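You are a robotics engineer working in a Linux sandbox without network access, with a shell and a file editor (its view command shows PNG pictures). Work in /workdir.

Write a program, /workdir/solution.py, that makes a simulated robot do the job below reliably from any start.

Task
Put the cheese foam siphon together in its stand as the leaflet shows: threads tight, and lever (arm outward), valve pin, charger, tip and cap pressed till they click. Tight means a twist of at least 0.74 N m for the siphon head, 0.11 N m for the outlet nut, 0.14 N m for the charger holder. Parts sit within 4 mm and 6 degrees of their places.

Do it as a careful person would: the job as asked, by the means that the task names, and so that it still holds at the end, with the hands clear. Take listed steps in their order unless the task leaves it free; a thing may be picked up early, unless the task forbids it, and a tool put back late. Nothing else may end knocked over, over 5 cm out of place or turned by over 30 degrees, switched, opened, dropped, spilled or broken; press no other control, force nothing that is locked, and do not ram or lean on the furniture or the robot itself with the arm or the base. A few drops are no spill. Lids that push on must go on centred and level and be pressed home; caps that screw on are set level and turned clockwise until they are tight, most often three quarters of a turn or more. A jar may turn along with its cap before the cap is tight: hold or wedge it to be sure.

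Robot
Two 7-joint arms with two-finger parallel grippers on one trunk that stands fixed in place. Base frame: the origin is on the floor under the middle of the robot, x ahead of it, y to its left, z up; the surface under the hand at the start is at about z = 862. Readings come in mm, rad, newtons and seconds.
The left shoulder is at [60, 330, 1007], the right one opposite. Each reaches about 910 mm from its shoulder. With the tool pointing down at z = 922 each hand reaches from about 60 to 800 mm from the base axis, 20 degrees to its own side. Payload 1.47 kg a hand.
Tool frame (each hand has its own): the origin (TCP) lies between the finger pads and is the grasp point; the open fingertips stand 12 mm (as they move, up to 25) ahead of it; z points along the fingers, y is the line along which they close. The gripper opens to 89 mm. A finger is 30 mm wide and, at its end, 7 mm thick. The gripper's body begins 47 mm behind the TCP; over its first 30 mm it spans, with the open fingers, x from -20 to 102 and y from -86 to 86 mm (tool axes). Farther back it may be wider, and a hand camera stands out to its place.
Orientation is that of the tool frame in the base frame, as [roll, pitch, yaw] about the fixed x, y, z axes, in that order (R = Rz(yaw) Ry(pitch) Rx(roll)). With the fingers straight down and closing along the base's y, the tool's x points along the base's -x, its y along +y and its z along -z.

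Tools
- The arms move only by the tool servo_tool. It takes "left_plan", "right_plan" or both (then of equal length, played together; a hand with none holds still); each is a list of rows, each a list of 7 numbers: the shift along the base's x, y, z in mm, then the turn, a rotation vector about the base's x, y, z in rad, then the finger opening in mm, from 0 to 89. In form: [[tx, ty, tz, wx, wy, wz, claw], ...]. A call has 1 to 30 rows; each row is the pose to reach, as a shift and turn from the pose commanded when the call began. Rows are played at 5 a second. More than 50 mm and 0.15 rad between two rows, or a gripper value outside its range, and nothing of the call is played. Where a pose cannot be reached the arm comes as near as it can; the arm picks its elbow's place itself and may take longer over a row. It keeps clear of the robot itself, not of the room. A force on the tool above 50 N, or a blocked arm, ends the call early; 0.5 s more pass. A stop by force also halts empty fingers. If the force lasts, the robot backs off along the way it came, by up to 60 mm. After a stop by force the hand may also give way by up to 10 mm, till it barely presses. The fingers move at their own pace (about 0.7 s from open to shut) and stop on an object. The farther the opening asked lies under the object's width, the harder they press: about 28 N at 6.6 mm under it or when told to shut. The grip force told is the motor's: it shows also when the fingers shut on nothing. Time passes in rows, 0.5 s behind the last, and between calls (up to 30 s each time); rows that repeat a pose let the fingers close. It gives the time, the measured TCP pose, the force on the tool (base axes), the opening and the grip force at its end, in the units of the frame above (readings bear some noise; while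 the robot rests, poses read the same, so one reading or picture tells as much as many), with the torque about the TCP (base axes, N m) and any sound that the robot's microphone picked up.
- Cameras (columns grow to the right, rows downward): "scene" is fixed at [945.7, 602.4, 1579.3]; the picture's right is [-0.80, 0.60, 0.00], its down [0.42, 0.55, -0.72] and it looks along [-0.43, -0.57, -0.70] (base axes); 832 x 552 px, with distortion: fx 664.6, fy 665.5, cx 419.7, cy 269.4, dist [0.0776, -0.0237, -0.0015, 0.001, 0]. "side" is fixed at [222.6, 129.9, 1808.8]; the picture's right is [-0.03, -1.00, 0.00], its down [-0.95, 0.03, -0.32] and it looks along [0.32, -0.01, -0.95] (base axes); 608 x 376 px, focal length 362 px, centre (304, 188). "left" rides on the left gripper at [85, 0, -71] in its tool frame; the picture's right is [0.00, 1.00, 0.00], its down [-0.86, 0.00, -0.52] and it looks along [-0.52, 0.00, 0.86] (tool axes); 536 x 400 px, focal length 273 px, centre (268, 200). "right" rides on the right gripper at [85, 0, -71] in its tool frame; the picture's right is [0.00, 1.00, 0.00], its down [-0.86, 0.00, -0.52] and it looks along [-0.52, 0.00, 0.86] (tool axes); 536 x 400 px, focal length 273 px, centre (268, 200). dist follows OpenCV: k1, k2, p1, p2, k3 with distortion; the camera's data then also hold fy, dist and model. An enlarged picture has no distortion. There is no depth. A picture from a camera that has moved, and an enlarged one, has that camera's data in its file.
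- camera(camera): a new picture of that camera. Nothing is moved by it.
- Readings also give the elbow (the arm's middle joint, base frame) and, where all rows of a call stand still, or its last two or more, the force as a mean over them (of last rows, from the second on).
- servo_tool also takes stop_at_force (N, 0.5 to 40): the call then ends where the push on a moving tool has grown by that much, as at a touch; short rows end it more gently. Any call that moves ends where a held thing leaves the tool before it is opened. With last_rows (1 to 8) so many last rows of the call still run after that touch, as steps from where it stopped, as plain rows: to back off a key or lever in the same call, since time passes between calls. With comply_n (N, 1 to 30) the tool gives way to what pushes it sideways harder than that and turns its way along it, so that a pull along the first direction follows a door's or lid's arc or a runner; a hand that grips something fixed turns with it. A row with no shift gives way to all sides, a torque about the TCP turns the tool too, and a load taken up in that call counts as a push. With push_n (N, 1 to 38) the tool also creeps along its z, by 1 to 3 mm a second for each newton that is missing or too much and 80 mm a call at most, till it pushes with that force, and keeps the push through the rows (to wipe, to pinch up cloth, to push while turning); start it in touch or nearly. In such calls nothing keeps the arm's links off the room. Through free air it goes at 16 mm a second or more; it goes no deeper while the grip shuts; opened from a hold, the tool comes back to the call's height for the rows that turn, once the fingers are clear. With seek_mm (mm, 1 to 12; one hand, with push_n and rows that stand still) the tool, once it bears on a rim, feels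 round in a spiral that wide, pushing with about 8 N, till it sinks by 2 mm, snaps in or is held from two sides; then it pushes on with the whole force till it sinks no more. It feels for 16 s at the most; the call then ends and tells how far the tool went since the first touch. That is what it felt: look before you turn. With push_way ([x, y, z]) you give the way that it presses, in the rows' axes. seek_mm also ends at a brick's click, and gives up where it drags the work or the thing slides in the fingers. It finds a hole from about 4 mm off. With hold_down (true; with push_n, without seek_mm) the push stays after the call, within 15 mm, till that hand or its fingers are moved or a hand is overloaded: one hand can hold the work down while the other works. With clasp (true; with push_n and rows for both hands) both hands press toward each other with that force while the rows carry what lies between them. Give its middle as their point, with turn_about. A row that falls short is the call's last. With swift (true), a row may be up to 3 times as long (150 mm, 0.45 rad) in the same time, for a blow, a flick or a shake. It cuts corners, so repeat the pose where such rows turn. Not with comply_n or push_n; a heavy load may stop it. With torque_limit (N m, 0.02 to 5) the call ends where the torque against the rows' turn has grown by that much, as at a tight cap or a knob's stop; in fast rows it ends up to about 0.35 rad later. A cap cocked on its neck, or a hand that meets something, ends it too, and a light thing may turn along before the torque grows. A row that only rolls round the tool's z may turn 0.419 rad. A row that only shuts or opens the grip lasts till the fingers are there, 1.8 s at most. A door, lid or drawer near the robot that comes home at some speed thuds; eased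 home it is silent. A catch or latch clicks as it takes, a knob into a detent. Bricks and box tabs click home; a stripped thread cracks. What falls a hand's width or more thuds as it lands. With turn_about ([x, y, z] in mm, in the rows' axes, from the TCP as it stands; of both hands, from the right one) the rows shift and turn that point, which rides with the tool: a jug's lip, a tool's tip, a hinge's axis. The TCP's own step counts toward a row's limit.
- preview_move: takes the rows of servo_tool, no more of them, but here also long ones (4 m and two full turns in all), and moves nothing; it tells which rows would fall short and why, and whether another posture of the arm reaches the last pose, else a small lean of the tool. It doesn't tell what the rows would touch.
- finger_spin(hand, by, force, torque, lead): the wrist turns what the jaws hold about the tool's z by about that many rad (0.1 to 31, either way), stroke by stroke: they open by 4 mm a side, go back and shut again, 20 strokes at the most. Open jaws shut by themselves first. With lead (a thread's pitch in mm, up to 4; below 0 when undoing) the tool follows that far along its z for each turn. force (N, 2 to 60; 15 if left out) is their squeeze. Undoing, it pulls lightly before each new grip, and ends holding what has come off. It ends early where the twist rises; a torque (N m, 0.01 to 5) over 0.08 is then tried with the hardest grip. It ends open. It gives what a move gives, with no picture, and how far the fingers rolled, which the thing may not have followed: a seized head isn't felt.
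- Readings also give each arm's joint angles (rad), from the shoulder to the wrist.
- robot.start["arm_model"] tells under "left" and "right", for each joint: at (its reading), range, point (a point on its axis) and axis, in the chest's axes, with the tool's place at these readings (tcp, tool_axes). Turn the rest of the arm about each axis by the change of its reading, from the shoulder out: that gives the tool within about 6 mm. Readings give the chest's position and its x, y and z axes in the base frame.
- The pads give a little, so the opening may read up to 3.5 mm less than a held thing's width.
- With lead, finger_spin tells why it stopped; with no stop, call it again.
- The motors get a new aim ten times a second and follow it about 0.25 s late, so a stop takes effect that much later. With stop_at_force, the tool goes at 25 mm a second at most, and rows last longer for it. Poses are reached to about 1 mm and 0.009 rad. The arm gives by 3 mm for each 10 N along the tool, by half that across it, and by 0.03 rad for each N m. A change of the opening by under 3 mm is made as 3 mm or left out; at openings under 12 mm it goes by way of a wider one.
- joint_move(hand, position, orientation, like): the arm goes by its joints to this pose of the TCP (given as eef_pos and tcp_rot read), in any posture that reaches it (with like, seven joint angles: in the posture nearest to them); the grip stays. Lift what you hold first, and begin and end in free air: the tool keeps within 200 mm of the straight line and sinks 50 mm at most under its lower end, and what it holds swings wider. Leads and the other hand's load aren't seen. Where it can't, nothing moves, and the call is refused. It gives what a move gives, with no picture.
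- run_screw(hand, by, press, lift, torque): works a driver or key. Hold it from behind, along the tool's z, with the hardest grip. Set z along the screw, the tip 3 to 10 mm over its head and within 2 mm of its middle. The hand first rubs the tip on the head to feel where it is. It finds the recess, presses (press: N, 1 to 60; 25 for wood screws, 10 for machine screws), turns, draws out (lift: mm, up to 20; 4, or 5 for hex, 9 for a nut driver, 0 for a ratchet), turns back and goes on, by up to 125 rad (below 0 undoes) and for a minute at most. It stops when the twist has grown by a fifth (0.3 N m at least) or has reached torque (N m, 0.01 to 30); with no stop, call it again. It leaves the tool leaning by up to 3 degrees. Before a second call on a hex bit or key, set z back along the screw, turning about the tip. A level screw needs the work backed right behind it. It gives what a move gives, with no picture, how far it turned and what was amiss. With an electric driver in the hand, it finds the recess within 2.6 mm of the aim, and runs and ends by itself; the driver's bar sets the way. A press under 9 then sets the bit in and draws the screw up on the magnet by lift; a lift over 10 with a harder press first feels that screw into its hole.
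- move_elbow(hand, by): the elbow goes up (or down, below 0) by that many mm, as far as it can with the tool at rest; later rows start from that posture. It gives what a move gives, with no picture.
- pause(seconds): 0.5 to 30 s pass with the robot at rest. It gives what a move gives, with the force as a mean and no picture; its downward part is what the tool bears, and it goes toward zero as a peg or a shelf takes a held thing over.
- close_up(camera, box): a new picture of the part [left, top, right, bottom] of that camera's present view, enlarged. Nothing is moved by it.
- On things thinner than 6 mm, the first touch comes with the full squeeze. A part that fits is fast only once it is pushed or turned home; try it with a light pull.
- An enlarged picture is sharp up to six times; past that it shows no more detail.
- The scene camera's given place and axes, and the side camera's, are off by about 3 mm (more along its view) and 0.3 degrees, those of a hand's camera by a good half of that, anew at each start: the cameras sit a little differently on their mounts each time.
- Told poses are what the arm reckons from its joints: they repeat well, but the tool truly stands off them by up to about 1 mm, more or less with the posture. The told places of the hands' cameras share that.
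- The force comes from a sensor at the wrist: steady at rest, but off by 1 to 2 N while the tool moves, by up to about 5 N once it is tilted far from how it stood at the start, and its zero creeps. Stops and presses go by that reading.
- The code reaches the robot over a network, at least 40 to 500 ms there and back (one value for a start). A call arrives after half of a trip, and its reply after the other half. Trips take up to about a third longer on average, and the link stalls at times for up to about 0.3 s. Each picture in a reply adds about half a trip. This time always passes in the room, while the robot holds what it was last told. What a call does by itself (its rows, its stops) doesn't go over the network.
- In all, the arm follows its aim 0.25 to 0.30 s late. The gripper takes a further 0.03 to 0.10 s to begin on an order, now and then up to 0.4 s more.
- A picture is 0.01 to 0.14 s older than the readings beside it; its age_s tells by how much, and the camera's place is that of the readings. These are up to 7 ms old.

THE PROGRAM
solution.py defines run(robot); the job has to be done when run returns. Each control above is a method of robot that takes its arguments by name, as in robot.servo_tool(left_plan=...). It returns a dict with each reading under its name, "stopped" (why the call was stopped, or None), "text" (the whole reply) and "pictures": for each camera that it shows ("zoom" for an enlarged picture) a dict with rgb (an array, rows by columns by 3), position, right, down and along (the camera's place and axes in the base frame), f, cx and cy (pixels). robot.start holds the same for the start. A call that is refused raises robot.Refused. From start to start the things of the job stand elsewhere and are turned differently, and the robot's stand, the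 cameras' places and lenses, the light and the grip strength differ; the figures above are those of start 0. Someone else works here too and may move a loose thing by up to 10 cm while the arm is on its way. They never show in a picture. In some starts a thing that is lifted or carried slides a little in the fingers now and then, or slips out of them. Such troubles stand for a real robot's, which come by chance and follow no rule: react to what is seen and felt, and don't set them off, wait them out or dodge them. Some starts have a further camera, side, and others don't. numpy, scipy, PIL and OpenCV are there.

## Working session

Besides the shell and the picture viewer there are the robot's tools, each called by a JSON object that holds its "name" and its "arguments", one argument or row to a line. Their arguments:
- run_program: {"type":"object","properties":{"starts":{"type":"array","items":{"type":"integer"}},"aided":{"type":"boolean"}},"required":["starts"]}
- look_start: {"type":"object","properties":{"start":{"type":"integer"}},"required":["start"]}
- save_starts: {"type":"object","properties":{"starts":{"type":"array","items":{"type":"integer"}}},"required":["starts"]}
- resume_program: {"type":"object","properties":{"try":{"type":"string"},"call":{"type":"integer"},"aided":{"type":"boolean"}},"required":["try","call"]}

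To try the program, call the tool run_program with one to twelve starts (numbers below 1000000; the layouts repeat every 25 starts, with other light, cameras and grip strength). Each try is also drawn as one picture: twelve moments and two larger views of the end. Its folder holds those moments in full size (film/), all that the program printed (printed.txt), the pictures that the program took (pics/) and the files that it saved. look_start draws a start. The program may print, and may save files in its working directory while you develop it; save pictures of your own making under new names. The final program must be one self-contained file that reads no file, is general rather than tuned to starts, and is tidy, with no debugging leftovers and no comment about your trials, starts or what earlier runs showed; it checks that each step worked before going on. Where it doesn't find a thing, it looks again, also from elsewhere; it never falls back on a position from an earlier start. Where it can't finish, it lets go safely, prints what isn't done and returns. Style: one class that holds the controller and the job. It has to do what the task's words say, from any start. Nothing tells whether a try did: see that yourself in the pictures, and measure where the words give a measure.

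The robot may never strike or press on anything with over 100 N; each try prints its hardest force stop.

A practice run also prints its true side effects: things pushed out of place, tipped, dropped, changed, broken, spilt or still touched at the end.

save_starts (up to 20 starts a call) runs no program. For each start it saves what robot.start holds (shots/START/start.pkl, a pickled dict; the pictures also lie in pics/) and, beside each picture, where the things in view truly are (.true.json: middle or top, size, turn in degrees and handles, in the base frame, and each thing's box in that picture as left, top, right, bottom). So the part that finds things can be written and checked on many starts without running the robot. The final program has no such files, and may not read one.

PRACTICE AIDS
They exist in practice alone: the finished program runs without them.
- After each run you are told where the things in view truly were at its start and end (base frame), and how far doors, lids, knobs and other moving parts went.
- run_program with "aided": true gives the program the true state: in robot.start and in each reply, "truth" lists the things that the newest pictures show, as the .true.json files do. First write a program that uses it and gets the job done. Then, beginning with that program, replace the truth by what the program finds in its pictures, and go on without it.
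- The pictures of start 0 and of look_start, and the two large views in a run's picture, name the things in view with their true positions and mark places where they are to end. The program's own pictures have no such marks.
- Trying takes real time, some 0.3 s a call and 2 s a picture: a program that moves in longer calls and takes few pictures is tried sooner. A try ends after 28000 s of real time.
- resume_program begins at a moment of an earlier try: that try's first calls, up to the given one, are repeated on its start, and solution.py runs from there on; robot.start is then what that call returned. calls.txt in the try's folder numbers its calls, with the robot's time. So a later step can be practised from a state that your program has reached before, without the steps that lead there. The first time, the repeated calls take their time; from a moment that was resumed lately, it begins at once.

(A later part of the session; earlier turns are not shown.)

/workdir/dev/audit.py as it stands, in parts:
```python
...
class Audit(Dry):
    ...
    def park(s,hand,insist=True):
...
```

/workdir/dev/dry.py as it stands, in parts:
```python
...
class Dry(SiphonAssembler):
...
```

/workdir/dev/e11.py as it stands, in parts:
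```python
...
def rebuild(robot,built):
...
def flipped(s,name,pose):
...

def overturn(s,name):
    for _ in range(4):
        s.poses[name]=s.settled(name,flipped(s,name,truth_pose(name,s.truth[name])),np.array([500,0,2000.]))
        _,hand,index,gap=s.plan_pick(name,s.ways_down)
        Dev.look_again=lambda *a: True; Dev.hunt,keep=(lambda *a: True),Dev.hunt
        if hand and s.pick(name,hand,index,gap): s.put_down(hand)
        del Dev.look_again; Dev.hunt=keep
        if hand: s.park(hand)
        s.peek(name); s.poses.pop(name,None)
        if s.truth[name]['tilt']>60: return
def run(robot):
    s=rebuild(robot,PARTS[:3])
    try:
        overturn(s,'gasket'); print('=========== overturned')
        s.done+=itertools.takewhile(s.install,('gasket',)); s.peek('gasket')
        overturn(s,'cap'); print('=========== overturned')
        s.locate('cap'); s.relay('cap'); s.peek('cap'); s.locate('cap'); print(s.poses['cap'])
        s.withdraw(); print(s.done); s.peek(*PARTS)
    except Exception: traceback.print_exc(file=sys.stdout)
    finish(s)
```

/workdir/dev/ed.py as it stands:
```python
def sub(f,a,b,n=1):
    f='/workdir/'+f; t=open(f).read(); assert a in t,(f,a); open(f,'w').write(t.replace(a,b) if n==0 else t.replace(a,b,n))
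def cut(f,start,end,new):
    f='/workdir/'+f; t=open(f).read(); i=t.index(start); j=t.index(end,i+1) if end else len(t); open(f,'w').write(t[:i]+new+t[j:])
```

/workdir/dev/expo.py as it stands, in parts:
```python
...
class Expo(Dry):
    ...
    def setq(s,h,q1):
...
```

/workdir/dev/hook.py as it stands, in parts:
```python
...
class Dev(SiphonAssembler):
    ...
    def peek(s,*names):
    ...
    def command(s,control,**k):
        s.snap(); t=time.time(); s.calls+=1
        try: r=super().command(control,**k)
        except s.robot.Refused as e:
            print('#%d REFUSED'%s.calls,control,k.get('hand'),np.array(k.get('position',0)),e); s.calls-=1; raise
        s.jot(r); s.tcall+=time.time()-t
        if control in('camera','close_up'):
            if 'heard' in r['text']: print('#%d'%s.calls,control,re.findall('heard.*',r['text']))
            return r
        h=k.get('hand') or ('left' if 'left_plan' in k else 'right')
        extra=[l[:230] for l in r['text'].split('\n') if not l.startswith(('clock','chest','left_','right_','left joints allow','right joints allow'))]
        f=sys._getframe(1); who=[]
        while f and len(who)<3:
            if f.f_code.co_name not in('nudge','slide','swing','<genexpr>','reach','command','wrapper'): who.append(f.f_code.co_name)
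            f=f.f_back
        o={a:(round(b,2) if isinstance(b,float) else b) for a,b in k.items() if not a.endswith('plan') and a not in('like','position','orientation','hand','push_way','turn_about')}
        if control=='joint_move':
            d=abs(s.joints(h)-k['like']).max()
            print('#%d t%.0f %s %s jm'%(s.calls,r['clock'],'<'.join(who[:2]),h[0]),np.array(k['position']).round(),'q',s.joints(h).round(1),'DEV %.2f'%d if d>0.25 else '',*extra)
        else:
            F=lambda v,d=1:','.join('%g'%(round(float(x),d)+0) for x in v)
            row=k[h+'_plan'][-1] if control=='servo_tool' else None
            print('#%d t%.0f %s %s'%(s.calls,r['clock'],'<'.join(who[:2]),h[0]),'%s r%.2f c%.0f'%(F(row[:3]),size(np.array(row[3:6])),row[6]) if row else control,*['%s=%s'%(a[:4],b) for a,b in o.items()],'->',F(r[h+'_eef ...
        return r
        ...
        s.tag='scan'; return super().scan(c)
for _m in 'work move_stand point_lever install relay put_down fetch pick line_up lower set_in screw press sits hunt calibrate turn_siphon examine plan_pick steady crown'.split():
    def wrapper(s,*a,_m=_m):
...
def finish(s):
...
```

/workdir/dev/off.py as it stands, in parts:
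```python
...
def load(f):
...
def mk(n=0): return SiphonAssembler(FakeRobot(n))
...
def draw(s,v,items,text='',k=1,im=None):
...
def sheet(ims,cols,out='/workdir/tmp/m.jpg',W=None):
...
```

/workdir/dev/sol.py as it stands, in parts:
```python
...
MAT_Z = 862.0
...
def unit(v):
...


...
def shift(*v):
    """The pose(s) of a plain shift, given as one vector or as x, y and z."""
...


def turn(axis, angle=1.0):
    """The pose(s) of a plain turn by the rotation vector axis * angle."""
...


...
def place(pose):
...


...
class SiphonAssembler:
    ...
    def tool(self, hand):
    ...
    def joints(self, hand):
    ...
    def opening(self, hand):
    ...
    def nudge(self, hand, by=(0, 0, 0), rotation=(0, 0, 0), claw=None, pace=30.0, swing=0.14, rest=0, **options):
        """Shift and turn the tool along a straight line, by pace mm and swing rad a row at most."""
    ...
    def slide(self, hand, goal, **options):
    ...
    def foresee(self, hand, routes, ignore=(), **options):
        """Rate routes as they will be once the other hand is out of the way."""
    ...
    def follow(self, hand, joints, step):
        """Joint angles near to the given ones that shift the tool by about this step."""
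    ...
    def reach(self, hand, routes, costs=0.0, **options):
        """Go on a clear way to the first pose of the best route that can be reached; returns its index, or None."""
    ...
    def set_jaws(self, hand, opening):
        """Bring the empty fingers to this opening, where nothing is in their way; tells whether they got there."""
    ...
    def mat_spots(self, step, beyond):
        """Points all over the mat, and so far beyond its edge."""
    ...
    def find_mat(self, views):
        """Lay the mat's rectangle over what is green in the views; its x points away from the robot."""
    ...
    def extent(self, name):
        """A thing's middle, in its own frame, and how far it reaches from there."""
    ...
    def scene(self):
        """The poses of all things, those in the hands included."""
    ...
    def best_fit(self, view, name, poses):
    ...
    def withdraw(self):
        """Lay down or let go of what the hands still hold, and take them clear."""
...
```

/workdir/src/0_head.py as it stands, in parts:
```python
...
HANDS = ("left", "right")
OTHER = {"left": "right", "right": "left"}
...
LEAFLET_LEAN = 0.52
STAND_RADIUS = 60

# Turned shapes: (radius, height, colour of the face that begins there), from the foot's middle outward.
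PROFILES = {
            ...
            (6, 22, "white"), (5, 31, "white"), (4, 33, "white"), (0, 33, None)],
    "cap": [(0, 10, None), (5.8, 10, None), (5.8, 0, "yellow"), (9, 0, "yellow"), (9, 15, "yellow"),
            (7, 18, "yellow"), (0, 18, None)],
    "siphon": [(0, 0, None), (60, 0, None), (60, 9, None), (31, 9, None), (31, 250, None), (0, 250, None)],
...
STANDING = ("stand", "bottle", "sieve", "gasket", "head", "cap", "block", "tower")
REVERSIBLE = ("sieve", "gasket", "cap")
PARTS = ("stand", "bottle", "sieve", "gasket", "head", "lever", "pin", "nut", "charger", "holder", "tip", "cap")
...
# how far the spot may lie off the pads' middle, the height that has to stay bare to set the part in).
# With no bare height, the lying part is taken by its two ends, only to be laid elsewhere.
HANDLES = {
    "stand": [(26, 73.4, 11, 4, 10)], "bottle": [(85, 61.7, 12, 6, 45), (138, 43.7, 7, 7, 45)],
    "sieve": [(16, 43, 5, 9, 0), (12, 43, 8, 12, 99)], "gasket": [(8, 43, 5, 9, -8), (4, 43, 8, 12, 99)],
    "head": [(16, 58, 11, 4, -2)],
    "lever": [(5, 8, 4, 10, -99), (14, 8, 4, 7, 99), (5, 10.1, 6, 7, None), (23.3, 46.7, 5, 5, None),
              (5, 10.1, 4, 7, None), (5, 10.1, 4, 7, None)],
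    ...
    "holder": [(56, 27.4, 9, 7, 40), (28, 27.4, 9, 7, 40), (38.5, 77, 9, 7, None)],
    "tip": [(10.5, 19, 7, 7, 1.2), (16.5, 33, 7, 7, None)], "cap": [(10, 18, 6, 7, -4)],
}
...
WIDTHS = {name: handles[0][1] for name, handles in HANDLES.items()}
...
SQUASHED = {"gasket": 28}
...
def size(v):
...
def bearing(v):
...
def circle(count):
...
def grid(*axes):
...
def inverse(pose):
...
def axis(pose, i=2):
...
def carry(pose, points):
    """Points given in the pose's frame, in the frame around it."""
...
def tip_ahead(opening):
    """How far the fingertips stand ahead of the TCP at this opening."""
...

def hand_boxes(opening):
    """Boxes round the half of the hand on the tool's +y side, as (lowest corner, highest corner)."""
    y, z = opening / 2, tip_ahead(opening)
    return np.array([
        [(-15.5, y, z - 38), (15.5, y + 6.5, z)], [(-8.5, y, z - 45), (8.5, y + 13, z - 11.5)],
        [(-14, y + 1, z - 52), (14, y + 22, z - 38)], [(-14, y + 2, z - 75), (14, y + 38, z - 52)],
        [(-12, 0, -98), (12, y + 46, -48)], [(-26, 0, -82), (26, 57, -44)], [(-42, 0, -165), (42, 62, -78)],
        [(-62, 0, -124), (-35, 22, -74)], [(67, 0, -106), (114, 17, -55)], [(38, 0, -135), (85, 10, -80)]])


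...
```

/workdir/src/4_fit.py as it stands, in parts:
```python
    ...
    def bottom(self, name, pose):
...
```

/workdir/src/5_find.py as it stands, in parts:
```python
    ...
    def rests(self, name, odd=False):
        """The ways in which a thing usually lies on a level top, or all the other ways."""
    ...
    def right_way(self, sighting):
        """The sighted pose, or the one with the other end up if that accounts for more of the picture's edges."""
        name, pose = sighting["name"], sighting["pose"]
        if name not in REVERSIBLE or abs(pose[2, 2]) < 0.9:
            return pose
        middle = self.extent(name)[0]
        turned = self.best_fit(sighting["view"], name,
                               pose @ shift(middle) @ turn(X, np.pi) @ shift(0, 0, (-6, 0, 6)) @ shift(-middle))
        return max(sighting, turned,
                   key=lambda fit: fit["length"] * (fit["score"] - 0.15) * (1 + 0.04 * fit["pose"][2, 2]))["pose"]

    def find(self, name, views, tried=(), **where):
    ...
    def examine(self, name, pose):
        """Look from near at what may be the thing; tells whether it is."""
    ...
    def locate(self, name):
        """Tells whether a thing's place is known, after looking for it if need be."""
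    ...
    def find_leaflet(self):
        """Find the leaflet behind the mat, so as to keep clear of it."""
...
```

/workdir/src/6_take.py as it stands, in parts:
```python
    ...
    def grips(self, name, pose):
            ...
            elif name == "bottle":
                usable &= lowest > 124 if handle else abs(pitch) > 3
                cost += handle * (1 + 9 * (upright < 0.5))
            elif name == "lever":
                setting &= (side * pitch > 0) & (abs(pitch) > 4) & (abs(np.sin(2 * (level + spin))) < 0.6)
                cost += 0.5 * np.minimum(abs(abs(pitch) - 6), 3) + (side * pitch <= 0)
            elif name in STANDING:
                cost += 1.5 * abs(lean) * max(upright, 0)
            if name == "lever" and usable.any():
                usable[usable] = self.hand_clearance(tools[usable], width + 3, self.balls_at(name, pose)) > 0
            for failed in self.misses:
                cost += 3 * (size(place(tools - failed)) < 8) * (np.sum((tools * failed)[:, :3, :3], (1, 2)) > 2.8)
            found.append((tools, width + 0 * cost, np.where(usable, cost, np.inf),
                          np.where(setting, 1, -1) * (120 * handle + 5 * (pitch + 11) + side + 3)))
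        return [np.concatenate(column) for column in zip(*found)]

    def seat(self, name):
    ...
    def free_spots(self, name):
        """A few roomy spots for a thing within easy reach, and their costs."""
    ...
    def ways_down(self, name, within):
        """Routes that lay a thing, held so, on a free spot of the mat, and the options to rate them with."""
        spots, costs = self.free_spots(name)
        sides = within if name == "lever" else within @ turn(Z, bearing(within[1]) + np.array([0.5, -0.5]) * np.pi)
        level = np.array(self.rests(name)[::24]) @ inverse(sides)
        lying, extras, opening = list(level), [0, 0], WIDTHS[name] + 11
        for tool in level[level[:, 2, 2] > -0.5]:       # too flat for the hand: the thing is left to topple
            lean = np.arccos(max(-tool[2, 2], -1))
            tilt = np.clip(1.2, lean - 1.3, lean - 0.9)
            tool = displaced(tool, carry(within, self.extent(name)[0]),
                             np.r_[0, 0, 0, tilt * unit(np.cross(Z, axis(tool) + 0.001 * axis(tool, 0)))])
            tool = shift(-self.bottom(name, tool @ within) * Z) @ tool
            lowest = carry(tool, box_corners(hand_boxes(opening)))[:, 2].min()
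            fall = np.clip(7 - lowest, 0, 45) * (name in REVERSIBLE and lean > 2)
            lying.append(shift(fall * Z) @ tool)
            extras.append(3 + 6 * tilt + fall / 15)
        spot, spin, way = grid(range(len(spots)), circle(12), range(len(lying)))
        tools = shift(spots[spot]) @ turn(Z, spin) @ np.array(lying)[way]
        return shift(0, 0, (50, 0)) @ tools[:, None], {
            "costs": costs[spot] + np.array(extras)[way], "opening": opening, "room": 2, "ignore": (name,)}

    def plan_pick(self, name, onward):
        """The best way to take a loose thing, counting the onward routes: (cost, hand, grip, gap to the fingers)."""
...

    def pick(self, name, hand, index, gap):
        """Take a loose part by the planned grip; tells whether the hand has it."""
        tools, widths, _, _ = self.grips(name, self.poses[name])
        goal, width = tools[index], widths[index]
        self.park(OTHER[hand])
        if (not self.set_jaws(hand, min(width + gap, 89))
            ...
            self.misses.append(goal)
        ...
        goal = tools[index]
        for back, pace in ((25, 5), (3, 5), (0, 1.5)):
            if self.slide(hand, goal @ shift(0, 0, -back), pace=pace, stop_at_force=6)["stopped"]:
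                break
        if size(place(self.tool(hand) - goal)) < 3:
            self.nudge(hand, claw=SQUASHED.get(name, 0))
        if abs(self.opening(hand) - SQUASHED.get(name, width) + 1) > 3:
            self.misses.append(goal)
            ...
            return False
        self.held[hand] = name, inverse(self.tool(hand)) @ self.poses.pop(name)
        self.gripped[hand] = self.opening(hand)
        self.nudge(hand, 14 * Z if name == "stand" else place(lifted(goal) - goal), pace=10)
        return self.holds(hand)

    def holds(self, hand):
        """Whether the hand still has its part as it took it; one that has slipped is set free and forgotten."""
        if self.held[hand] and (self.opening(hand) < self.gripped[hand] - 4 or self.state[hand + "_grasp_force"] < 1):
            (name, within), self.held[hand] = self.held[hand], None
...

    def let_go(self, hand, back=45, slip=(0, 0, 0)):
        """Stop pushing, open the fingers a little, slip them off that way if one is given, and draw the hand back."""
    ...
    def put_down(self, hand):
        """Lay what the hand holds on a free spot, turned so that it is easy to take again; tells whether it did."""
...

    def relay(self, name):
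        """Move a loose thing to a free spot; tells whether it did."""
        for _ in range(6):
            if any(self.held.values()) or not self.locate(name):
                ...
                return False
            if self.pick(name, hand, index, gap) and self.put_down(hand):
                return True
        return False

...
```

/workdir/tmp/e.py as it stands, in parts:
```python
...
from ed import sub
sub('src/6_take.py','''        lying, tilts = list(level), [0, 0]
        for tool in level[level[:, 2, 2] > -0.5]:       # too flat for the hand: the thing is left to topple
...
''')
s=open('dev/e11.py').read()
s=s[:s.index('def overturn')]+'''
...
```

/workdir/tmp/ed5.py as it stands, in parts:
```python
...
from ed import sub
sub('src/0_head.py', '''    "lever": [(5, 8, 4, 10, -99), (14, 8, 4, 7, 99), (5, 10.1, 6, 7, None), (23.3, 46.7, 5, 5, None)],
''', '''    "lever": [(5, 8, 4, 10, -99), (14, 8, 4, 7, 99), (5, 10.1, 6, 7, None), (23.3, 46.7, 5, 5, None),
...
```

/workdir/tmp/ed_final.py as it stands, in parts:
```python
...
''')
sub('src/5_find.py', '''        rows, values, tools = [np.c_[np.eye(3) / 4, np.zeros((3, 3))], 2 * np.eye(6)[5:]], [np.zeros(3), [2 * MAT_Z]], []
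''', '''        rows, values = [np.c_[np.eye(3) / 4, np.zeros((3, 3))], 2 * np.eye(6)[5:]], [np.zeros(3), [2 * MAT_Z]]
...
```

```bash
cd /workdir; cat > dev/t_flip2.py <<'E'
import sys; sys.path.insert(0,'/workdir/dev')
from off import *
s=mk(239); ims=[]
for n in (23,24,29,32,151,154,155):
    v=load(glob.glob('/workdir/runs/045_start239/v%03d_*'%n)[0]); s.mat=v['mat']; s.mat_colour=v['mat_colour']; s.poses={k:p for k,p in v['poses'].items() if k not in('gasket','cap')}
    name='gasket' if n<100 else 'cap'; t=v['truth'][name]; H=t['size'][2]; out=[]
    for f in (0,np.pi):
        g=s.best_fit(v,name,shift(t['centre'])@shift(0,0,(-6,-3,0,3,6))@turn(X,f)@shift(0,0,-H/2))
        out.append('sc %.2f len %.0f m %.0f bottom %.1f'%(g['score'],g['length'],g['length']*(g['score']-.15),s.bottom(name,g['pose'])-MAT_Z))
        ims.append(draw(s,v,[(name,g['pose'],(0,255,0))] if f==0 else [],'v%d '%n+out[-1]))
    print(n,name,'el %.0f'%np.degrees(np.arcsin(unit(place(v['pose'])-t['centre'])[2])),*out,sep=' | ')
sheet(ims[:12],4,W=330)
E
python3 dev/t_flip2.py; cat src/4_fit.py
```

```text
23 | gasket | el 88 | sc 0.71 len 226 m 127 bottom -5.0 | sc 0.58 len 350 m 151 bottom 1.2
24 | gasket | el 64 | sc 0.65 len 247 m 123 bottom -5.5 | sc 0.64 len 376 m 186 bottom 0.4
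29 | gasket | el 88 | sc 0.61 len 226 m 104 bottom -3.0 | sc 0.46 len 350 m 109 bottom 2.8
32 | gasket | el 59 | sc 0.25 len 245 m 24 bottom -0.9 | sc 0.26 len 366 m 41 bottom 2.0
151 | cap | el 63 | sc 0.69 len 115 m 62 bottom 0.4 | sc 0.65 len 133 m 66 bottom -2.3
154 | cap | el 88 | sc 0.85 len 74 m 52 bottom 3.4 | sc 0.68 len 111 m 59 bottom 1.3
155 | cap | el 73 | sc 0.79 len 114 m 73 bottom 2.7 | sc 0.67 len 137 m 71 bottom -0.1
    # ------------------------------------------------------------------ fitting shapes to pictures

    @staticmethod
    def pieces(name):
        return [(profile, shift(foot) @ turn(Y, lean))
                for profile, foot, lean in COMPOUNDS.get(name, [(name, (0, 0, 0), 0)])]

    def skin(self, name):
        """Samples all over a thing: (place, tangent, both sides' normals), length, crease or not, and colour."""
        if ("skin", name) in self.cache:
            return self.cache["skin", name]
        step = max(self.extent(name)[1] / 14, 1.0)
        facet = turn(Z, np.pi / FACETS)[:3, :3]
        samples = []
        for profile, local in self.pieces(name):
            corners = np.array([(r, 0, z) for r, z, _ in PROFILES[profile]], float)
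            colours = [colour for _, _, colour in PROFILES[profile][:-1]]
            sides = np.diff(corners, axis=0)
            normals = unit(np.cross(Y, sides))
            section = []
            for i, (corner, side, normal) in enumerate(zip(corners, sides, normals)):
                count = int(np.ceil(size(side) / step))
                section += [((corner + side * (k + 0.5) / count, unit(side), facet @ normal, normal @ facet),
                             size(side) / count, False, colours[i] or "") for k in range(count)]
                crease = dot(normals[i - 1], normal) < 0.85 or colours[i - 1] != colours[i]
                section.append(((corner, Y, normals[i - 1], normal), 2 * np.pi * corner[0] / FACETS, crease, ""))
            for spin in local @ turn(Z, circle(FACETS)):
                samples += [(np.dot(frame, spin[:3, :3].T) + np.outer((1, 0, 0, 0), place(spin)), *rest)
                            for frame, *rest in section if rest[0] > 0]
        for low, high, colour in BOXES.get(name, []):
            middle, half = np.add(high, low) / 2, np.subtract(high, low) / 2
            for (way, one, two), a, b in itertools.product(((X, Y, Z), (Y, Z, X), (Z, X, Y)), (1, -1), (1, -1)):
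                for along in np.arange(step / 4 - half @ way, half @ way, step / 2):
                    spot = middle + along * way + half * a * one
                    samples += [((spot + half * b * two, way, a * one, b * two), step / 2, True, ""),
                                ((spot + half * b * two * 0.6, way, a * one, a * one), step / 2, False, colour)]
        self.cache["skin", name] = [np.array(column) for column in zip(*samples)]
        return self.cache["skin", name]

    def extent(self, name):
        """A thing's middle, in its own frame, and how far it reaches from there."""
        if ("extent", name) not in self.cache:
            balls = self.balls(name)
            middle = ((balls[:, :3] - balls[:, 3:]).min(0) + (balls[:, :3] + balls[:, 3:]).max(0)) / 2
            middle = np.where(abs(middle) < 2, 0, middle)
            self.cache["extent", name] = middle, (size(balls[:, :3] - middle) + balls[:, 3]).max()
        return self.cache["extent", name]

    def hidden(self, points, eye, things):
        """Whether one of the things (name: pose) stands between each point and the eye."""
        covered = np.zeros(len(points), bool)
        for name, pose in things.items():
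            middle, reach = self.extent(name)
            behind = points + unit(points - eye) * reach
            if not self.balls_cut(behind, eye, np.array([(*carry(pose, middle), reach + 4)])).any():
                continue
            for low, high, _ in BOXES.get(name, []):
                covered |= boxes_cut(carry(inverse(pose), points), carry(inverse(pose), eye), np.array([(low, high)]))
            for profile, local in self.pieces(name):
                into = inverse(pose @ local)
                covered |= profile_cut(carry(into, points), carry(into, eye), PROFILES[profile])
        return covered

    def outline(self, name, pose, eye):
        """The thing's edges as seen from the eye, in its own frame: places, tangents, normals and weights."""
        frames, lengths, creases, _ = self.skin(name)
        eye = carry(inverse(pose), eye)
        facing = dot(frames[:, 2:], eye - frames[:, :1]) > 0
        rim = facing[:, 0] != facing[:, 1]
        chosen = np.flatnonzero(rim | (facing[:, 0] & creases))
        normals = unit(frames[:, 2] + frames[:, 3])
        chosen = chosen[~self.hidden(frames[chosen, 0] + 0.2 * normals[chosen], eye, {name: np.eye(4)})]
        return frames[chosen, 0], frames[chosen, 1], normals[chosen], (lengths * (0.4 + 0.6 * rim))[chosen]

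    @staticmethod
    def slopes(view):
        """Per pixel: how steeply the colour changes (1 is a faint edge), and the doubled direction of that."""
        if "slopes" not in view:
            shade = np.log(view["rgb"].astype(np.float32) + 15)
            light = shade.mean(2, keepdims=True)
            layers = np.dstack([cv2.GaussianBlur(light, (0, 0), 0.9), 2 * cv2.GaussianBlur(shade - light, (0, 0), 1.5)])
            across, down = (cv2.Sobel(layers, -1, *order, scale=1 / 8) for order in ((1, 0), (0, 1)))
            xx, yy, xy = dot(across, across), dot(down, down), dot(across, down)
            steep = np.sqrt(xx + yy) + 1e-6
            faint = 0.008 + 2 * np.median(steep)
            view["slopes"] = np.dstack([steep / faint, (xx - yy) / steep ** 2, 2 * xy / steep ** 2])
        return view["slopes"]

    def edges_near(self, view, pixels, normals, span):
        """The clearest edges along each normal: how many pixels off they lie, and how clear they are (0 to 1)."""
        steps = np.arange(-span, span + 1)
        slopes = self.sample(self.slopes(view), pixels[:, None] + steps[:, None] * normals[:, None])
        steep = slopes[..., 0]
        before, here, after = steep[:, :-2], steep[:, 1:-1], steep[:, 2:]
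        aligned = dot(slopes[:, 1:-1, 1:], heading(2 * bearing(normals))[:, None, :2])
        clarity = (here > before) * (here >= after) * here ** 2 / (here ** 2 + 1) * np.clip(2.5 * aligned - 1.3, 0, 1)
        offsets = steps[1:-1] + 0.5 * (before - after) / np.minimum(before + after - 2 * here, -1e-3)
        best = np.argsort(-clarity * (1 - 0.4 * abs(steps[1:-1]) / span), 1)[:, :6]
        return np.take_along_axis(offsets, best, 1), np.take_along_axis(clarity, best, 1)

    def levers(self, view, points, normals, pivot):
        """How many pixels the points go along their normals for a shift and for a turn about the pivot."""
        pull = np.stack([dot(self.project(view, points + 0.01 * way) - self.project(view, points), normals)
                         for way in (X, Y, Z)], -1) / 0.01
        return np.c_[pull, np.cross(points - pivot, pull)]

    def match(self, view, edges_at, pose, middle, spread):
        """Move a shape onto the view's edges, within the spread; returns a sighting or None."""
        total, sighting, start = np.zeros(6), None, pose
        for share, tries in ((1.0, 40), (0.3, 16), (0.0, 1)):
            own, tangents, weights = edges_at(pose)
            if len(own) < 15:
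                return None
            points, weights = carry(pose, own), weights / weights.sum()
            pixels = self.project(view, points)
            normals = unit(self.project(view, carry(pose, own + 0.01 * tangents)) - pixels)[:, ::-1] * (1, -1)
            levers = self.levers(view, points, normals, carry(pose, middle)) @ spread
            fine = max(0.2 * view["focal"] / size(points.mean(0) - place(view["pose"])), 1.0)
            play = share * np.sqrt(weights @ dot(levers, levers))
            offsets, clarity = self.edges_near(view, pixels, normals, int(min(2.5 * play + 4 * fine + 2, 110)))
            moves = share * np.random.default_rng(0).normal(size=(tries, 6)) * (np.arange(tries) > 0)[:, None]
            for width in np.geomspace(max(0.35 * play, 1.5 * fine), fine, 8):
                misses = offsets - (moves @ levers.T)[..., None]
                trust = clarity / (1 + (misses / width) ** 2) ** 2
                nearest = trust.argmax(-1)[..., None]
                trust, misses = (np.take_along_axis(a, nearest, -1)[..., 0] for a in (trust, misses))
                targets = dot(pixels, normals) + moves @ levers.T + misses
                weighted = levers.T * (30 * weights * trust / width ** 2)[:, None]
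                moves += np.linalg.solve(weighted @ levers + np.eye(6),
                                         weighted @ misses[..., None] - (total + moves)[..., None])[..., 0]
            best = np.argmax(trust @ weights - 0.004 * dot(total + moves, total + moves))
            total += moves[best]
            pose = displaced(start, middle, spread @ total)
            sighting = {"view": view, "pose": pose, "points": own, "normals": normals, "targets": targets[best],
                        "weights": 30 * weights * trust[best] / fine ** 2, "score": trust[best] @ weights}
        return sighting

    def sight(self, view, group, spread):
        """Find a rigid group of things (name: pose) in the view; the sighting tells the pose of the first."""
        first, pose = next(iter(group.items()))
        within = {name: inverse(pose) @ own for name, own in group.items()}
        others = {name: own for name, own in self.scene().items() if name not in group}
        eye = place(view["pose"])
        lengths = []

        def edges_at(guess):
            found, things = [], {name: guess @ local for name, local in within.items()}
            for name, local in within.items():
                points, tangents, normals, weights = self.outline(name, things[name], eye)
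                outside = carry(things[name], points + 0.3 * normals)
                rest = {other: own for other, own in {**others, **things}.items() if other != name}
                seen = self.in_sight(view, outside) & ~self.hidden(outside, eye, rest)
                found.append((carry(local, points), tangents @ local[:3, :3].T, weights, seen))
            points, tangents, weights, seen = (np.concatenate(column) for column in zip(*found))
            lengths.append((weights[seen].sum(), weights.sum()))
            return points[seen], tangents[seen], weights[seen]

        sighting = self.match(view, edges_at, pose, self.extent(first)[0], spread)
        return dict(sighting or {"score": 0.0, "pose": pose}, name=first, length=lengths[-1][0],
                    shown=lengths[-1][0] / lengths[-1][1])

    def scene(self):
        """The poses of all things, those in the hands included."""
        carried = {load[0]: self.tool(hand) @ load[1] for hand, load in self.held.items() if load}
        return {**self.poses, **carried}

    def middle(self, name, pose=None):
        return carry(self.poses[name] if pose is None else pose, self.extent(name)[0])

    def bottom(self, name, pose):
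        return carry(pose, self.skin(name)[0][:, 0])[:, 2].min()
```

View /workdir/tmp/m.jpg

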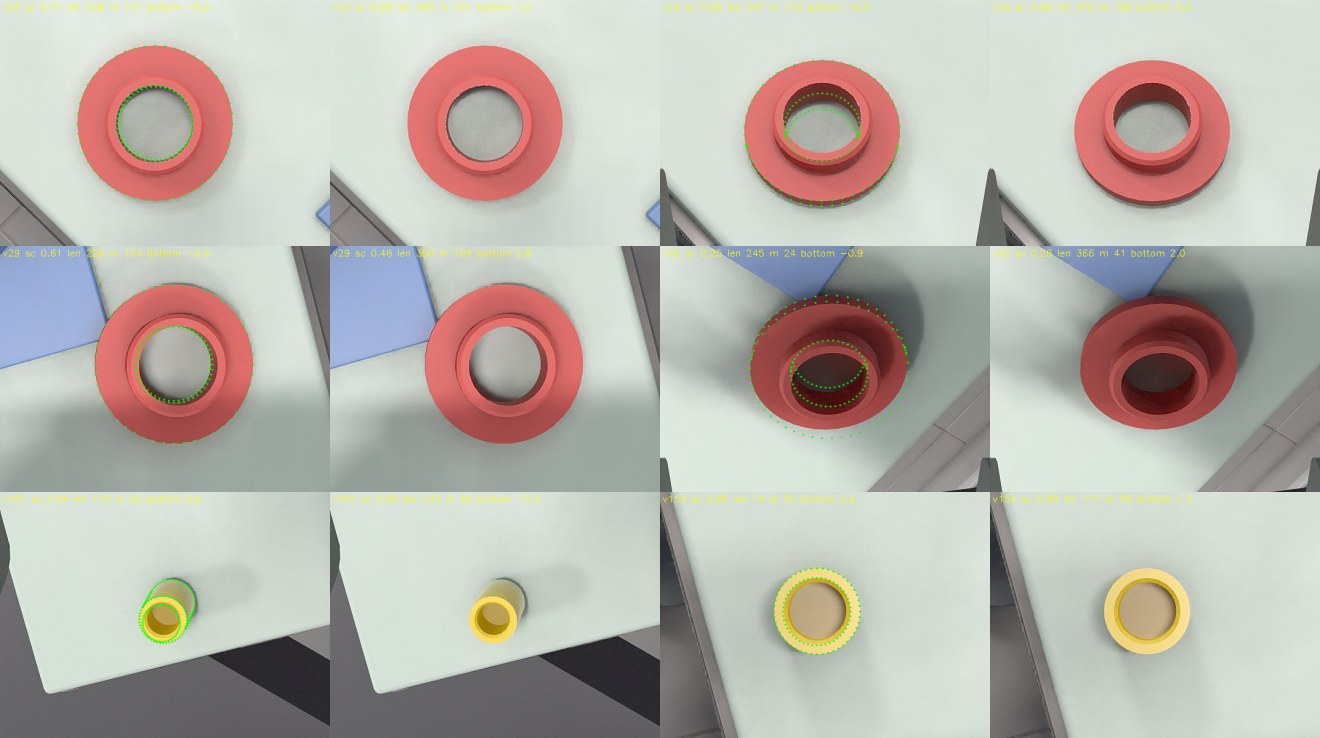

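```bash
cd /workdir
python3 - <<'E'
import sys; sys.path.insert(0,'dev')
from ed import sub
import re
old=open('tmp/src_v5/6_take.py').read(); open('src/6_take.py','w').write(old)
sub('src/6_take.py','''            if name == "lever" and usable.any():
''','''            if name in REVERSIBLE:
                usable &= (abs(pitch) > 9) == handle
            if name == "lever" and usable.any():
''')
sub('src/6_take.py','''        level = np.array(self.rests(name)[::24]) @ inverse(sides)
''','''        rests = self.rests(name, True)[-1:] if upside_down(name, within) else self.rests(name)[::24]
        level = np.array(rests) @ inverse(sides)
''')
sub('src/6_take.py','''    def pick(self, name, hand, index, gap):
''','''    def close_in(self, hand, goal, claw):
        """Ease the open hand to the goal and, if it gets there, close the fingers so far."""
        for back, pace in ((25, 5), (3, 5), (0, 1.5)):
            if self.slide(hand, goal @ shift(0, 0, -back), pace=pace, stop_at_force=6)["stopped"]:
                break
        if size(place(self.tool(hand) - goal)) < 3:
            self.nudge(hand, claw=claw)

    def take_up(self, hand, name):
        """Note that the hand has gripped a part."""
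        self.held[hand] = name, inverse(self.tool(hand)) @ self.poses.pop(name)
        self.gripped[hand] = self.opening(hand)

    def pick(self, name, hand, index, gap):
''')
sub('src/6_take.py','''        for back, pace in ((25, 5), (3, 5), (0, 1.5)):
            if self.slide(hand, goal @ shift(0, 0, -back), pace=pace, stop_at_force=6)["stopped"]:
                break
        if size(place(self.tool(hand) - goal)) < 3:
            self.nudge(hand, claw=SQUASHED.get(name, 0))
        if abs(''','''        self.close_in(hand, goal, SQUASHED.get(name, 0))
        if abs(''')
sub('src/6_take.py','''        self.held[hand] = name, inverse(self.tool(hand)) @ self.poses.pop(name)
        self.gripped[hand] = self.opening(hand)
        self.nudge(hand, 14 * Z''','''        self.take_up(hand, name)
        self.nudge(hand, 14 * Z''')
sub('src/6_take.py','''    def relay(self, name):
        """Move a loose thing to a free spot; tells whether it did."""
''','''    def turn_over(self, giver):
        """Pass a part that is held upside down to the other hand, high over the mat; returns the hand that has it."""
        (name, within), taker = self.held[giver], OTHER[giver]
        height, width, deepest, _, _ = HANDLES[name][0]
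        crosswise = within @ shift(height * Z) @ turn(Z, bearing(within[1]))
        grips = crosswise @ turn(Z, circle(2)) @ turn(X, np.pi) @ shift(0, 0, 0.6 * deepest - tip_ahead(width))
        routes = grips[:, None] @ shift(0, 0, (-55, 0))
        spots, costs = self.free_spots(name)
        spot, rise, spin, roll = grid(range(len(spots)), (130, 220), circle(12), circle(4))
        tools = shift(spots[spot] + np.outer(rise, Z)) @ turn(Z, spin) @ turn(Y, np.pi / 2) @ turn(Z, roll)
        tools, efforts = tools @ inverse(crosswise), np.full(len(tools), np.inf)
        takings = np.concatenate(tools[:, None, None] @ routes)
        for effort, index, _ in self.foresee(taker, takings, opening=width + 20, keep=len(takings))[::-1]:
            efforts[index // 2] = effort
        if not self.set_jaws(taker, width + 20) or self.reach(giver, tools, costs[spot] + efforts) is None:
            return giver
        index = self.reach(taker, self.tool(giver) @ routes, room=-50)
        if index is None:
            return giver
        claw = FINGER_WIDTH + 3 if name in SQUASHED else 0      # room for the other hand's fingers
        self.nudge(giver, claw=claw)
        self.close_in(taker, self.tool(giver) @ grips[index], claw)
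        if abs(self.opening(taker) - (claw or width)) > 4 or self.state[taker + "_grasp_force"] < 1:
            self.nudge(taker, claw=width + 20)
            self.nudge(taker, -55 * axis(self.tool(taker)))
            self.nudge(giver, claw=SQUASHED.get(name, 0))
            return giver
        self.let_go(giver)
        self.nudge(taker, claw=SQUASHED.get(name, 0))
        self.take_up(taker, name)
        return taker

    def relay(self, name):
        """Move a loose thing to a free spot, and set it right side up; tells whether it did."""
''')
sub('src/6_take.py','''            if self.pick(name, hand, index, gap) and self.put_down(hand):
                return True
''','''            if self.pick(name, hand, index, gap) and upside_down(*self.held[hand]):
                hand = self.turn_over(hand)
            if self.holds(hand) and self.put_down(hand):
                return True
''')
sub('src/0_head.py','''def hand_boxes(opening):''','''def upside_down(name, within):
    """Whether a part with this pose in the tool frame is gripped from its foot."""
    return name in REVERSIBLE and within[2, 2] > 0.8


def hand_boxes(opening):''')
sub('src/0_head.py','''"cap": [(10, 18, 6, 7, -4)],''','''"cap": [(10, 18, 6, 7, -4), (2, 18, 3, 4, 99)],''')
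sub('src/0_head.py','''STAND_RADIUS = 60
''','''STAND_RADIUS = 60
FINGER_WIDTH = 30
''')
sub('src/0_head.py','''    "cap": [(0, 10, None), (5.8, 10, None), (5.8, 0, "yellow"), (9, 0, "yellow"), (9, 15, "yellow"),
            (7, 18, "yellow"), (0, 18, None)],''','''    "cap": [(0, 10, None), (5.7, 10, None), (5.7, 0.8, None), (6.4, 0, "yellow"), (9, 0, "yellow"),
            (9, 15, "yellow"), (7, 18, "yellow"), (0, 18, None)],''')
sub('src/0_head.py','''# With no bare height, the lying part is taken by its two ends, only to be laid elsewhere.
''','''# With no bare height, the lying part is taken by its two ends, only to be laid elsewhere.
# The second handle of a reversible part serves when it is upside down.
''')
sub('src/5_find.py','''        middle = self.extent(name)[0]
        turned = self.best_fit(sighting["view"], name,
                               pose @ shift(middle) @ turn(X, np.pi) @ shift(0, 0, (-6, 0, 6)) @ shift(-middle))
        return max(sighting, turned,
                   key=lambda fit: fit["length"] * (fit["score"] - 0.15) * (1 + 0.04 * fit["pose"][2, 2]))["pose"]
''','''        middle, up = self.extent(name)[0], axis(self.poses.get(name, np.eye(4)))
        turned = self.best_fit(sighting["view"], name,
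                               pose @ shift(middle) @ turn(X, np.pi) @ shift(0, 0, (-6, 0, 6)) @ shift(-middle))
        return max(sighting, turned,
                   key=lambda fit: fit["length"] * (fit["score"] - 0.15) * (1 + 0.04 * up @ axis(fit["pose"])))["pose"]
''')
s=open('dev/e11.py').read()
s=s[:s.index('def overturn')]+'''
def overturn(s,name):
    """hand the upright part over and lay it down upside down"""
    import sys; G=sys._getframe().f_globals
    s.locate(name); s.examine(name,s.poses[name]); true=s.poses[name]
    m=s.extent(name)[0]; s.poses[name]=flipped(s,name,true)
    _,hand,index,gap=s.plan_pick(name,s.ways_down)
    Dev.look_again=lambda *a: True; Dev.hunt,keep=(lambda *a: True),Dev.hunt
    if hand and s.pick(name,hand,index,gap):
        s.peek(name); hand=s.turn_over(hand); s.peek(name); s.holds(hand) and s.put_down(hand)
    del Dev.look_again; Dev.hunt=keep
    if hand: s.park(hand)
    s.peek(name); s.poses.pop(name,None)
def run(robot):
    s=rebuild(robot,PARTS[:3])
    try:
        overturn(s,'gasket'); print('=========== overturned')
        s.done+=itertools.takewhile(s.install,('gasket',)); s.peek('gasket')
        overturn(s,'cap'); print('=========== overturned')
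        s.locate('cap'); s.relay('cap'); s.peek('cap'); s.locate('cap'); print(s.poses['cap'])
        s.withdraw(); print(s.done); s.peek(*PARTS)
    except Exception: traceback.print_exc(file=sys.stdout)
    finish(s)
'''
open('dev/e11.py','w').write(s)
E
sed -i 's/turn_siphon examine plan_pick steady crown/turn_siphon examine plan_pick steady crown turn_over/' dev/hook.py
dev/mk e11; export OMP_NUM_THREADS=1; python3 dev/t_flip2.py | grep cap
cat > dev/t_over.py <<'E'
import sys; sys.path.insert(0,'/workdir/dev')
from audit import *
for n,spot in ((14,(680,200)),(14,(420,-170)),(0,(600,100)),(8,(520,-120))):
  for name in REVERSIBLE:
    s=Dry(n); s.find_mat(0); s.find_leaflet(); s.site=carry(s.mat,np.array([-30,0,0.])); s.poses['stand']=shift(s.site); s.built=['stand']
    for b in PARTS[1:PARTS.index(name)]: s.poses[b]=s.seat(b); s.built.append(b)
    for h in HANDS: s.park(h)
    p=shift(*spot,0)@turn(Y,np.pi); s.poses[name]=p=shift((MAT_Z-s.bottom(name,p))*Z)@p; t0=time.time(); log=[]
    def close_in(hand,goal,claw):
        s.setq(hand,s.follow(hand,s.joints(hand),place(goal-s.tool(hand)))); w=WIDTHS[name] if not claw else claw+1
        s.state[hand+'_gripper_width']=w; s.state[hand+'_grasp_force']=4
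        if s.held[OTHER[hand]]: log.append('over at %s dir %s q %s %s'%(place(goal).round(),axis(goal).round(1),s.joints(hand).round(1),s.joints(OTHER[hand]).round(1)))
    s.close_in=close_in
    c=s.command
    def command(k,**a):
        keep={h:(s.opening(h),s.state[h+'_grasp_force']) for h in HANDS}; s.caller=sys._getframe(2); r=c(k,**a)
        if s.caller.f_code.co_name=='turn_over' and any(k2.endswith('plan') for k2 in a):
            for h in HANDS: s.state[h+'_gripper_width'],s.state[h+'_grasp_force']=keep[h]
        return r
    s.command=command; s.hunt=lambda *a:True
    r=s.relay(name); print(n,name,r,'up %.1f'%s.scene()[name][2,2],s.out,*log,'%.0fs'%(time.time()-t0),flush=True)
E
python3 dev/t_over.py 2>&1 | cut -c1-260
```

```text
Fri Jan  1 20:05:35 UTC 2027
151 | cap | el 63 | sc 0.69 len 115 m 62 bottom 0.4 | sc 0.60 len 150 m 67 bottom -2.4
154 | cap | el 88 | sc 0.85 len 74 m 52 bottom 3.4 | sc 0.63 len 101 m 49 bottom 0.8
155 | cap | el 73 | sc 0.79 len 114 m 73 bottom 2.7 | sc 0.62 len 152 m 71 bottom -0.3
14 sieve True up 1.0 ['~sie l2.5/1165'] over at [ 356. -204. 1082.] dir [-0.  1. -0.] q [-0.6 -0.3  0.1  2.6  1.3  1.9 -0.8] [ 0.8 -0.1  0.   2.3  1.8  0.7  1. ] 3s
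14 gasket True up 1.0 ['~gas l2.5/1165'] over at [ 356. -204. 1082.] dir [-0.  1. -0.] q [-0.6 -0.3  0.1  2.6  1.3  1.9 -0.8] [ 0.8 -0.1 -0.   2.3  1.8  0.7  1. ] 2s
14 cap True up 1.0 ['~cap l0.9/1165'] over at [ 356. -205. 1082.] dir [-0.  1. -0.] q [-0.6 -0.3  0.1  2.6  1.3  1.9 -0.8] [ 0.8 -0.1  0.   2.3  1.8  0.7  1. ] 5s
14 sieve True up 1.0 ['~sie r1.7/1180'] over at [ 356. -163. 1082.] dir [ 0. -1.  0.] q [ 0.7 -0.1  0.1  2.3  2.1  1.  -0.9] [-0.5 -0.3  0.   2.6  1.2  1.9  0.8] 3s
14 gasket True up 1.0 ['~gas r1.7/1180'] over at [ 356. -163. 1082.] dir [ 0. -1.  0.] q [ 0.7 -0.1  0.1  2.3  2.1  1.  -0.9] [-0.5 -0.3 -0.   2.6  1.2  1.9  0.8] 3s
14 cap True up 1.0 ['~cap r0.5/1180'] over at [ 356. -162. 1082.] dir [ 0. -1.  0.] q [ 0.7 -0.1  0.1  2.3  2.1  1.  -0.9] [-0.5 -0.3  0.   2.6  1.2  1.9  0.8] 5s
0 sieve False up -1.0 ['~sie -inf/0!'] 5s
0 gasket False up -1.0 ['~gas -inf/0!'] 7s
0 cap True up 1.0 ['~cap l3.6/835'] over at [ 383. -165. 1082.] dir [0. 1. 0.] q [-0.4 -0.3  0.1  2.6  1.4  1.8 -0.8] [ 0.6  0.1 -0.   2.4  2.2  1.5  0.5] 20s
8 sieve True up 1.0 ['~sie l2.7/1180'] over at [ 499.   89. 1082.] dir [ 0.  1. -0.] q [ 0.4  0.2  0.1  2.1  1.8  1.2 -0.7] [-0.1  0.1 -0.   2.2  1.5  1.7  0.9] 3s
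8 gasket True up 1.0 ['~gas l2.7/1180'] over at [ 499.   89. 1082.] dir [ 0.  1. -0.] q [ 0.4  0.2  0.1  2.1  1.8  1.2 -0.7] [-0.1  0.1 -0.   2.2  1.5  1.7  0.9] 4s
8 cap True up 1.0 ['~cap r1.4/1180'] over at [ 510.  114. 1082.] dir [-0.5 -0.9 -0. ] q [-0.1  0.5  0.   1.6  1.2  2.1 -0.6] [ 0.6 -0.1 -0.   2.3  2.5  0.8  0.5] 26s
```

```bash
cd /workdir; python3 - <<'E'
import sys; sys.path.insert(0,'dev')
from ed import sub
sub('src/0_head.py','''"cap": [(10, 18, 6, 7, -4), (2, 18, 3, 4, 99)],''','''"cap": [(10, 18, 6, 7, -4)],''')
sub('src/0_head.py','''    "cap": [(0, 10, None), (5.7, 10, None), (5.7, 0.8, None), (6.4, 0, "yellow"), (9, 0, "yellow"),
            (9, 15, "yellow"), (7, 18, "yellow"), (0, 18, None)],''','''    "cap": [(0, 10, None), (5.8, 10, None), (5.8, 0, "yellow"), (9, 0, "yellow"), (9, 15, "yellow"),
            (7, 18, "yellow"), (0, 18, None)],''')
sub('src/0_head.py','REVERSIBLE = ("sieve", "gasket", "cap")','REVERSIBLE = ("sieve", "gasket")')
sub('src/6_take.py','''        spots, costs = self.free_spots(name)
        spot, rise, spin, roll = grid(range(len(spots)), (130, 220), circle(12), circle(4))
        tools = shift(spots[spot] + np.outer(rise, Z)) @ turn(Z, spin) @ turn(Y, np.pi / 2) @ turn(Z, roll)
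        tools, efforts = tools @ inverse(crosswise), np.full(len(tools), np.inf)
''','''        spots, across = self.mat_spots(60, -115), np.sign(self.shoulder[taker][1]) * np.pi / 2
        spot, rise, spin, roll = grid(range(len(spots)), (130, 230), (-0.5, 0, 0.5), circle(4))
        tools = shift(spots[spot] + np.outer(rise, Z)) @ turn(Z, across + spin) @ turn(Y, np.pi / 2) @ turn(Z, roll)
        tools, efforts = tools @ inverse(crosswise), np.full(len(tools), np.inf)
''')
sub('src/6_take.py','self.reach(giver, tools, costs[spot] + efforts) is None','self.reach(giver, tools, efforts + rise / 200) is None')
s=open('dev/e11.py').read()
s=s.replace('''        overturn(s,'cap'); print('=========== overturned')
        s.locate('cap'); s.relay('cap'); s.peek('cap'); s.locate('cap'); print(s.poses['cap'])
''','')
open('dev/e11.py','w').write(s)
E
dev/mk e11; OMP_NUM_THREADS=1 python3 dev/t_over.py 2>&1 | cut -c1-200
```

```text
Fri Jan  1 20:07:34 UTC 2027
14 sieve True up 1.0 ['~sie l2.5/1165'] over at [ 389. -152.  992.] dir [-0.  1.  0.] q [-0.3 -0.   0.1  2.6  1.4  1.7 -1. ] [ 0.7  0.  -0.   2.4  1.9  0.9  0.7] 3s
14 gasket True up 1.0 ['~gas l2.5/1165'] over at [ 389. -152.  992.] dir [-0.  1.  0.] q [-0.3 -0.   0.1  2.6  1.4  1.7 -1. ] [ 0.7  0.  -0.   2.4  1.9  0.9  0.7] 3s
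14 sieve True up 1.0 ['~sie r1.7/1180'] over at [433.  16. 992.] dir [-0. -1.  0.] q [ 0.1  0.1  0.1  2.4  1.7  1.5 -1. ] [ 0.2  0.1  0.   2.5  1.7  1.5 -2.5] 3s
14 gasket True up 1.0 ['~gas r1.7/1180'] over at [433.  16. 992.] dir [-0. -1.  0.] q [ 0.1  0.1  0.1  2.4  1.7  1.5 -1. ] [ 0.2  0.1  0.   2.5  1.7  1.5 -2.5] 3s
0 sieve False up -1.0 ['~sie -inf/0!'] 5s
0 gasket False up -1.0 ['~gas -inf/0!'] 7s
8 sieve True up 1.0 ['~sie l2.7/1180'] over at [679. -16. 992.] dir [-0.  1.  0.] q [ 0.1  0.8  0.   1.4  1.6  1.5 -0.6] [ 0.1  0.8 -0.   1.4  1.6  1.5 -2.2] 3s
8 gasket True up 1.0 ['~gas l2.7/1180'] over at [679. -16. 992.] dir [-0.  1.  0.] q [ 0.1  0.8  0.   1.4  1.6  1.5 -0.6] [ 0.1  0.8 -0.   1.4  1.6  1.5 -2.2] 4s
```

{"name": "resume_program", "arguments": {
  "try": "041_start239",
  "call": 185,
  "aided": true
}}

```text
start 239: the program ran to its end; ended at 580 s after 151 calls; force stops 0; side effects: none; picture: runs/046_start239/film.png
truly, at the start (base frame, mm): siphon stand middle [575.0, 4.0, 881.0], turned 158.0 degrees; siphon bottle middle [708.0, 97.0, 934.0], turned 14.0 degrees; neck sieve middle [475.0, 110.0, 871.0], turned 63.0 degrees; head gasket middle [685.0, 216.0, 867.0], turned 152.0 degrees; siphon head middle [789.0, 159.0, 884.0], turned 62.0 degrees; siphon lever middle [455.0, -190.0, 870.0], turned 143.0 degrees; brass valve pin middle [540.0, 201.0, 866.0], turned 4.0 degrees; outlet nut middle [378.0, -38.0, 873.0], turned -112.0 degrees; gas charger middle [467.0, -103.0, 871.0], turned 166.0 degrees; charger holder middle [484.0, -300.0, 875.0], turned 36.0 degrees; foam tip middle [385.0, 60.0, 871.0], turned 162.0 degrees; tip cap middle [610.0, -113.0, 871.0], turned -54.0 degrees; small drying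 block middle [484.0, -208.0, 878.0], turned -134.0 degrees
truly, at the end (base frame, mm): siphon stand middle [481.0, -25.0, 881.0], turned 158.0 degrees; siphon bottle middle [481.0, -26.0, 942.0], turned 42.0 degrees; neck sieve middle [481.0, -27.0, 1010.0], turned 46.0 degrees; head gasket middle [480.0, -27.0, 1018.0], turned 60.0 degrees; siphon head middle [789.0, 159.0, 884.0], turned 62.0 degrees; siphon lever middle [455.0, -190.0, 870.0], turned 143.0 degrees; brass valve pin middle [540.0, 201.0, 866.0], turned 4.0 degrees; outlet nut middle [378.0, -38.0, 873.0], turned -112.0 degrees; gas charger middle [467.0, -103.0, 871.0], turned 166.0 degrees; charger holder middle [484.0, -300.0, 875.0], turned 36.0 degrees; foam tip middle [385.0, 60.0, 871.0], turned 162.0 degrees; tip cap middle [610.0, -113.0, 871.0], turned -54.0 degrees; small drying block middle [484.0, -208.0, 878.0], turned -134.0 degrees
, 871.0] yaw -54.0 tilt 0 [862.0, 880.0]
real 188 s, in calls 173 s, cpu 16 s, pictures 25, 299 MB
```

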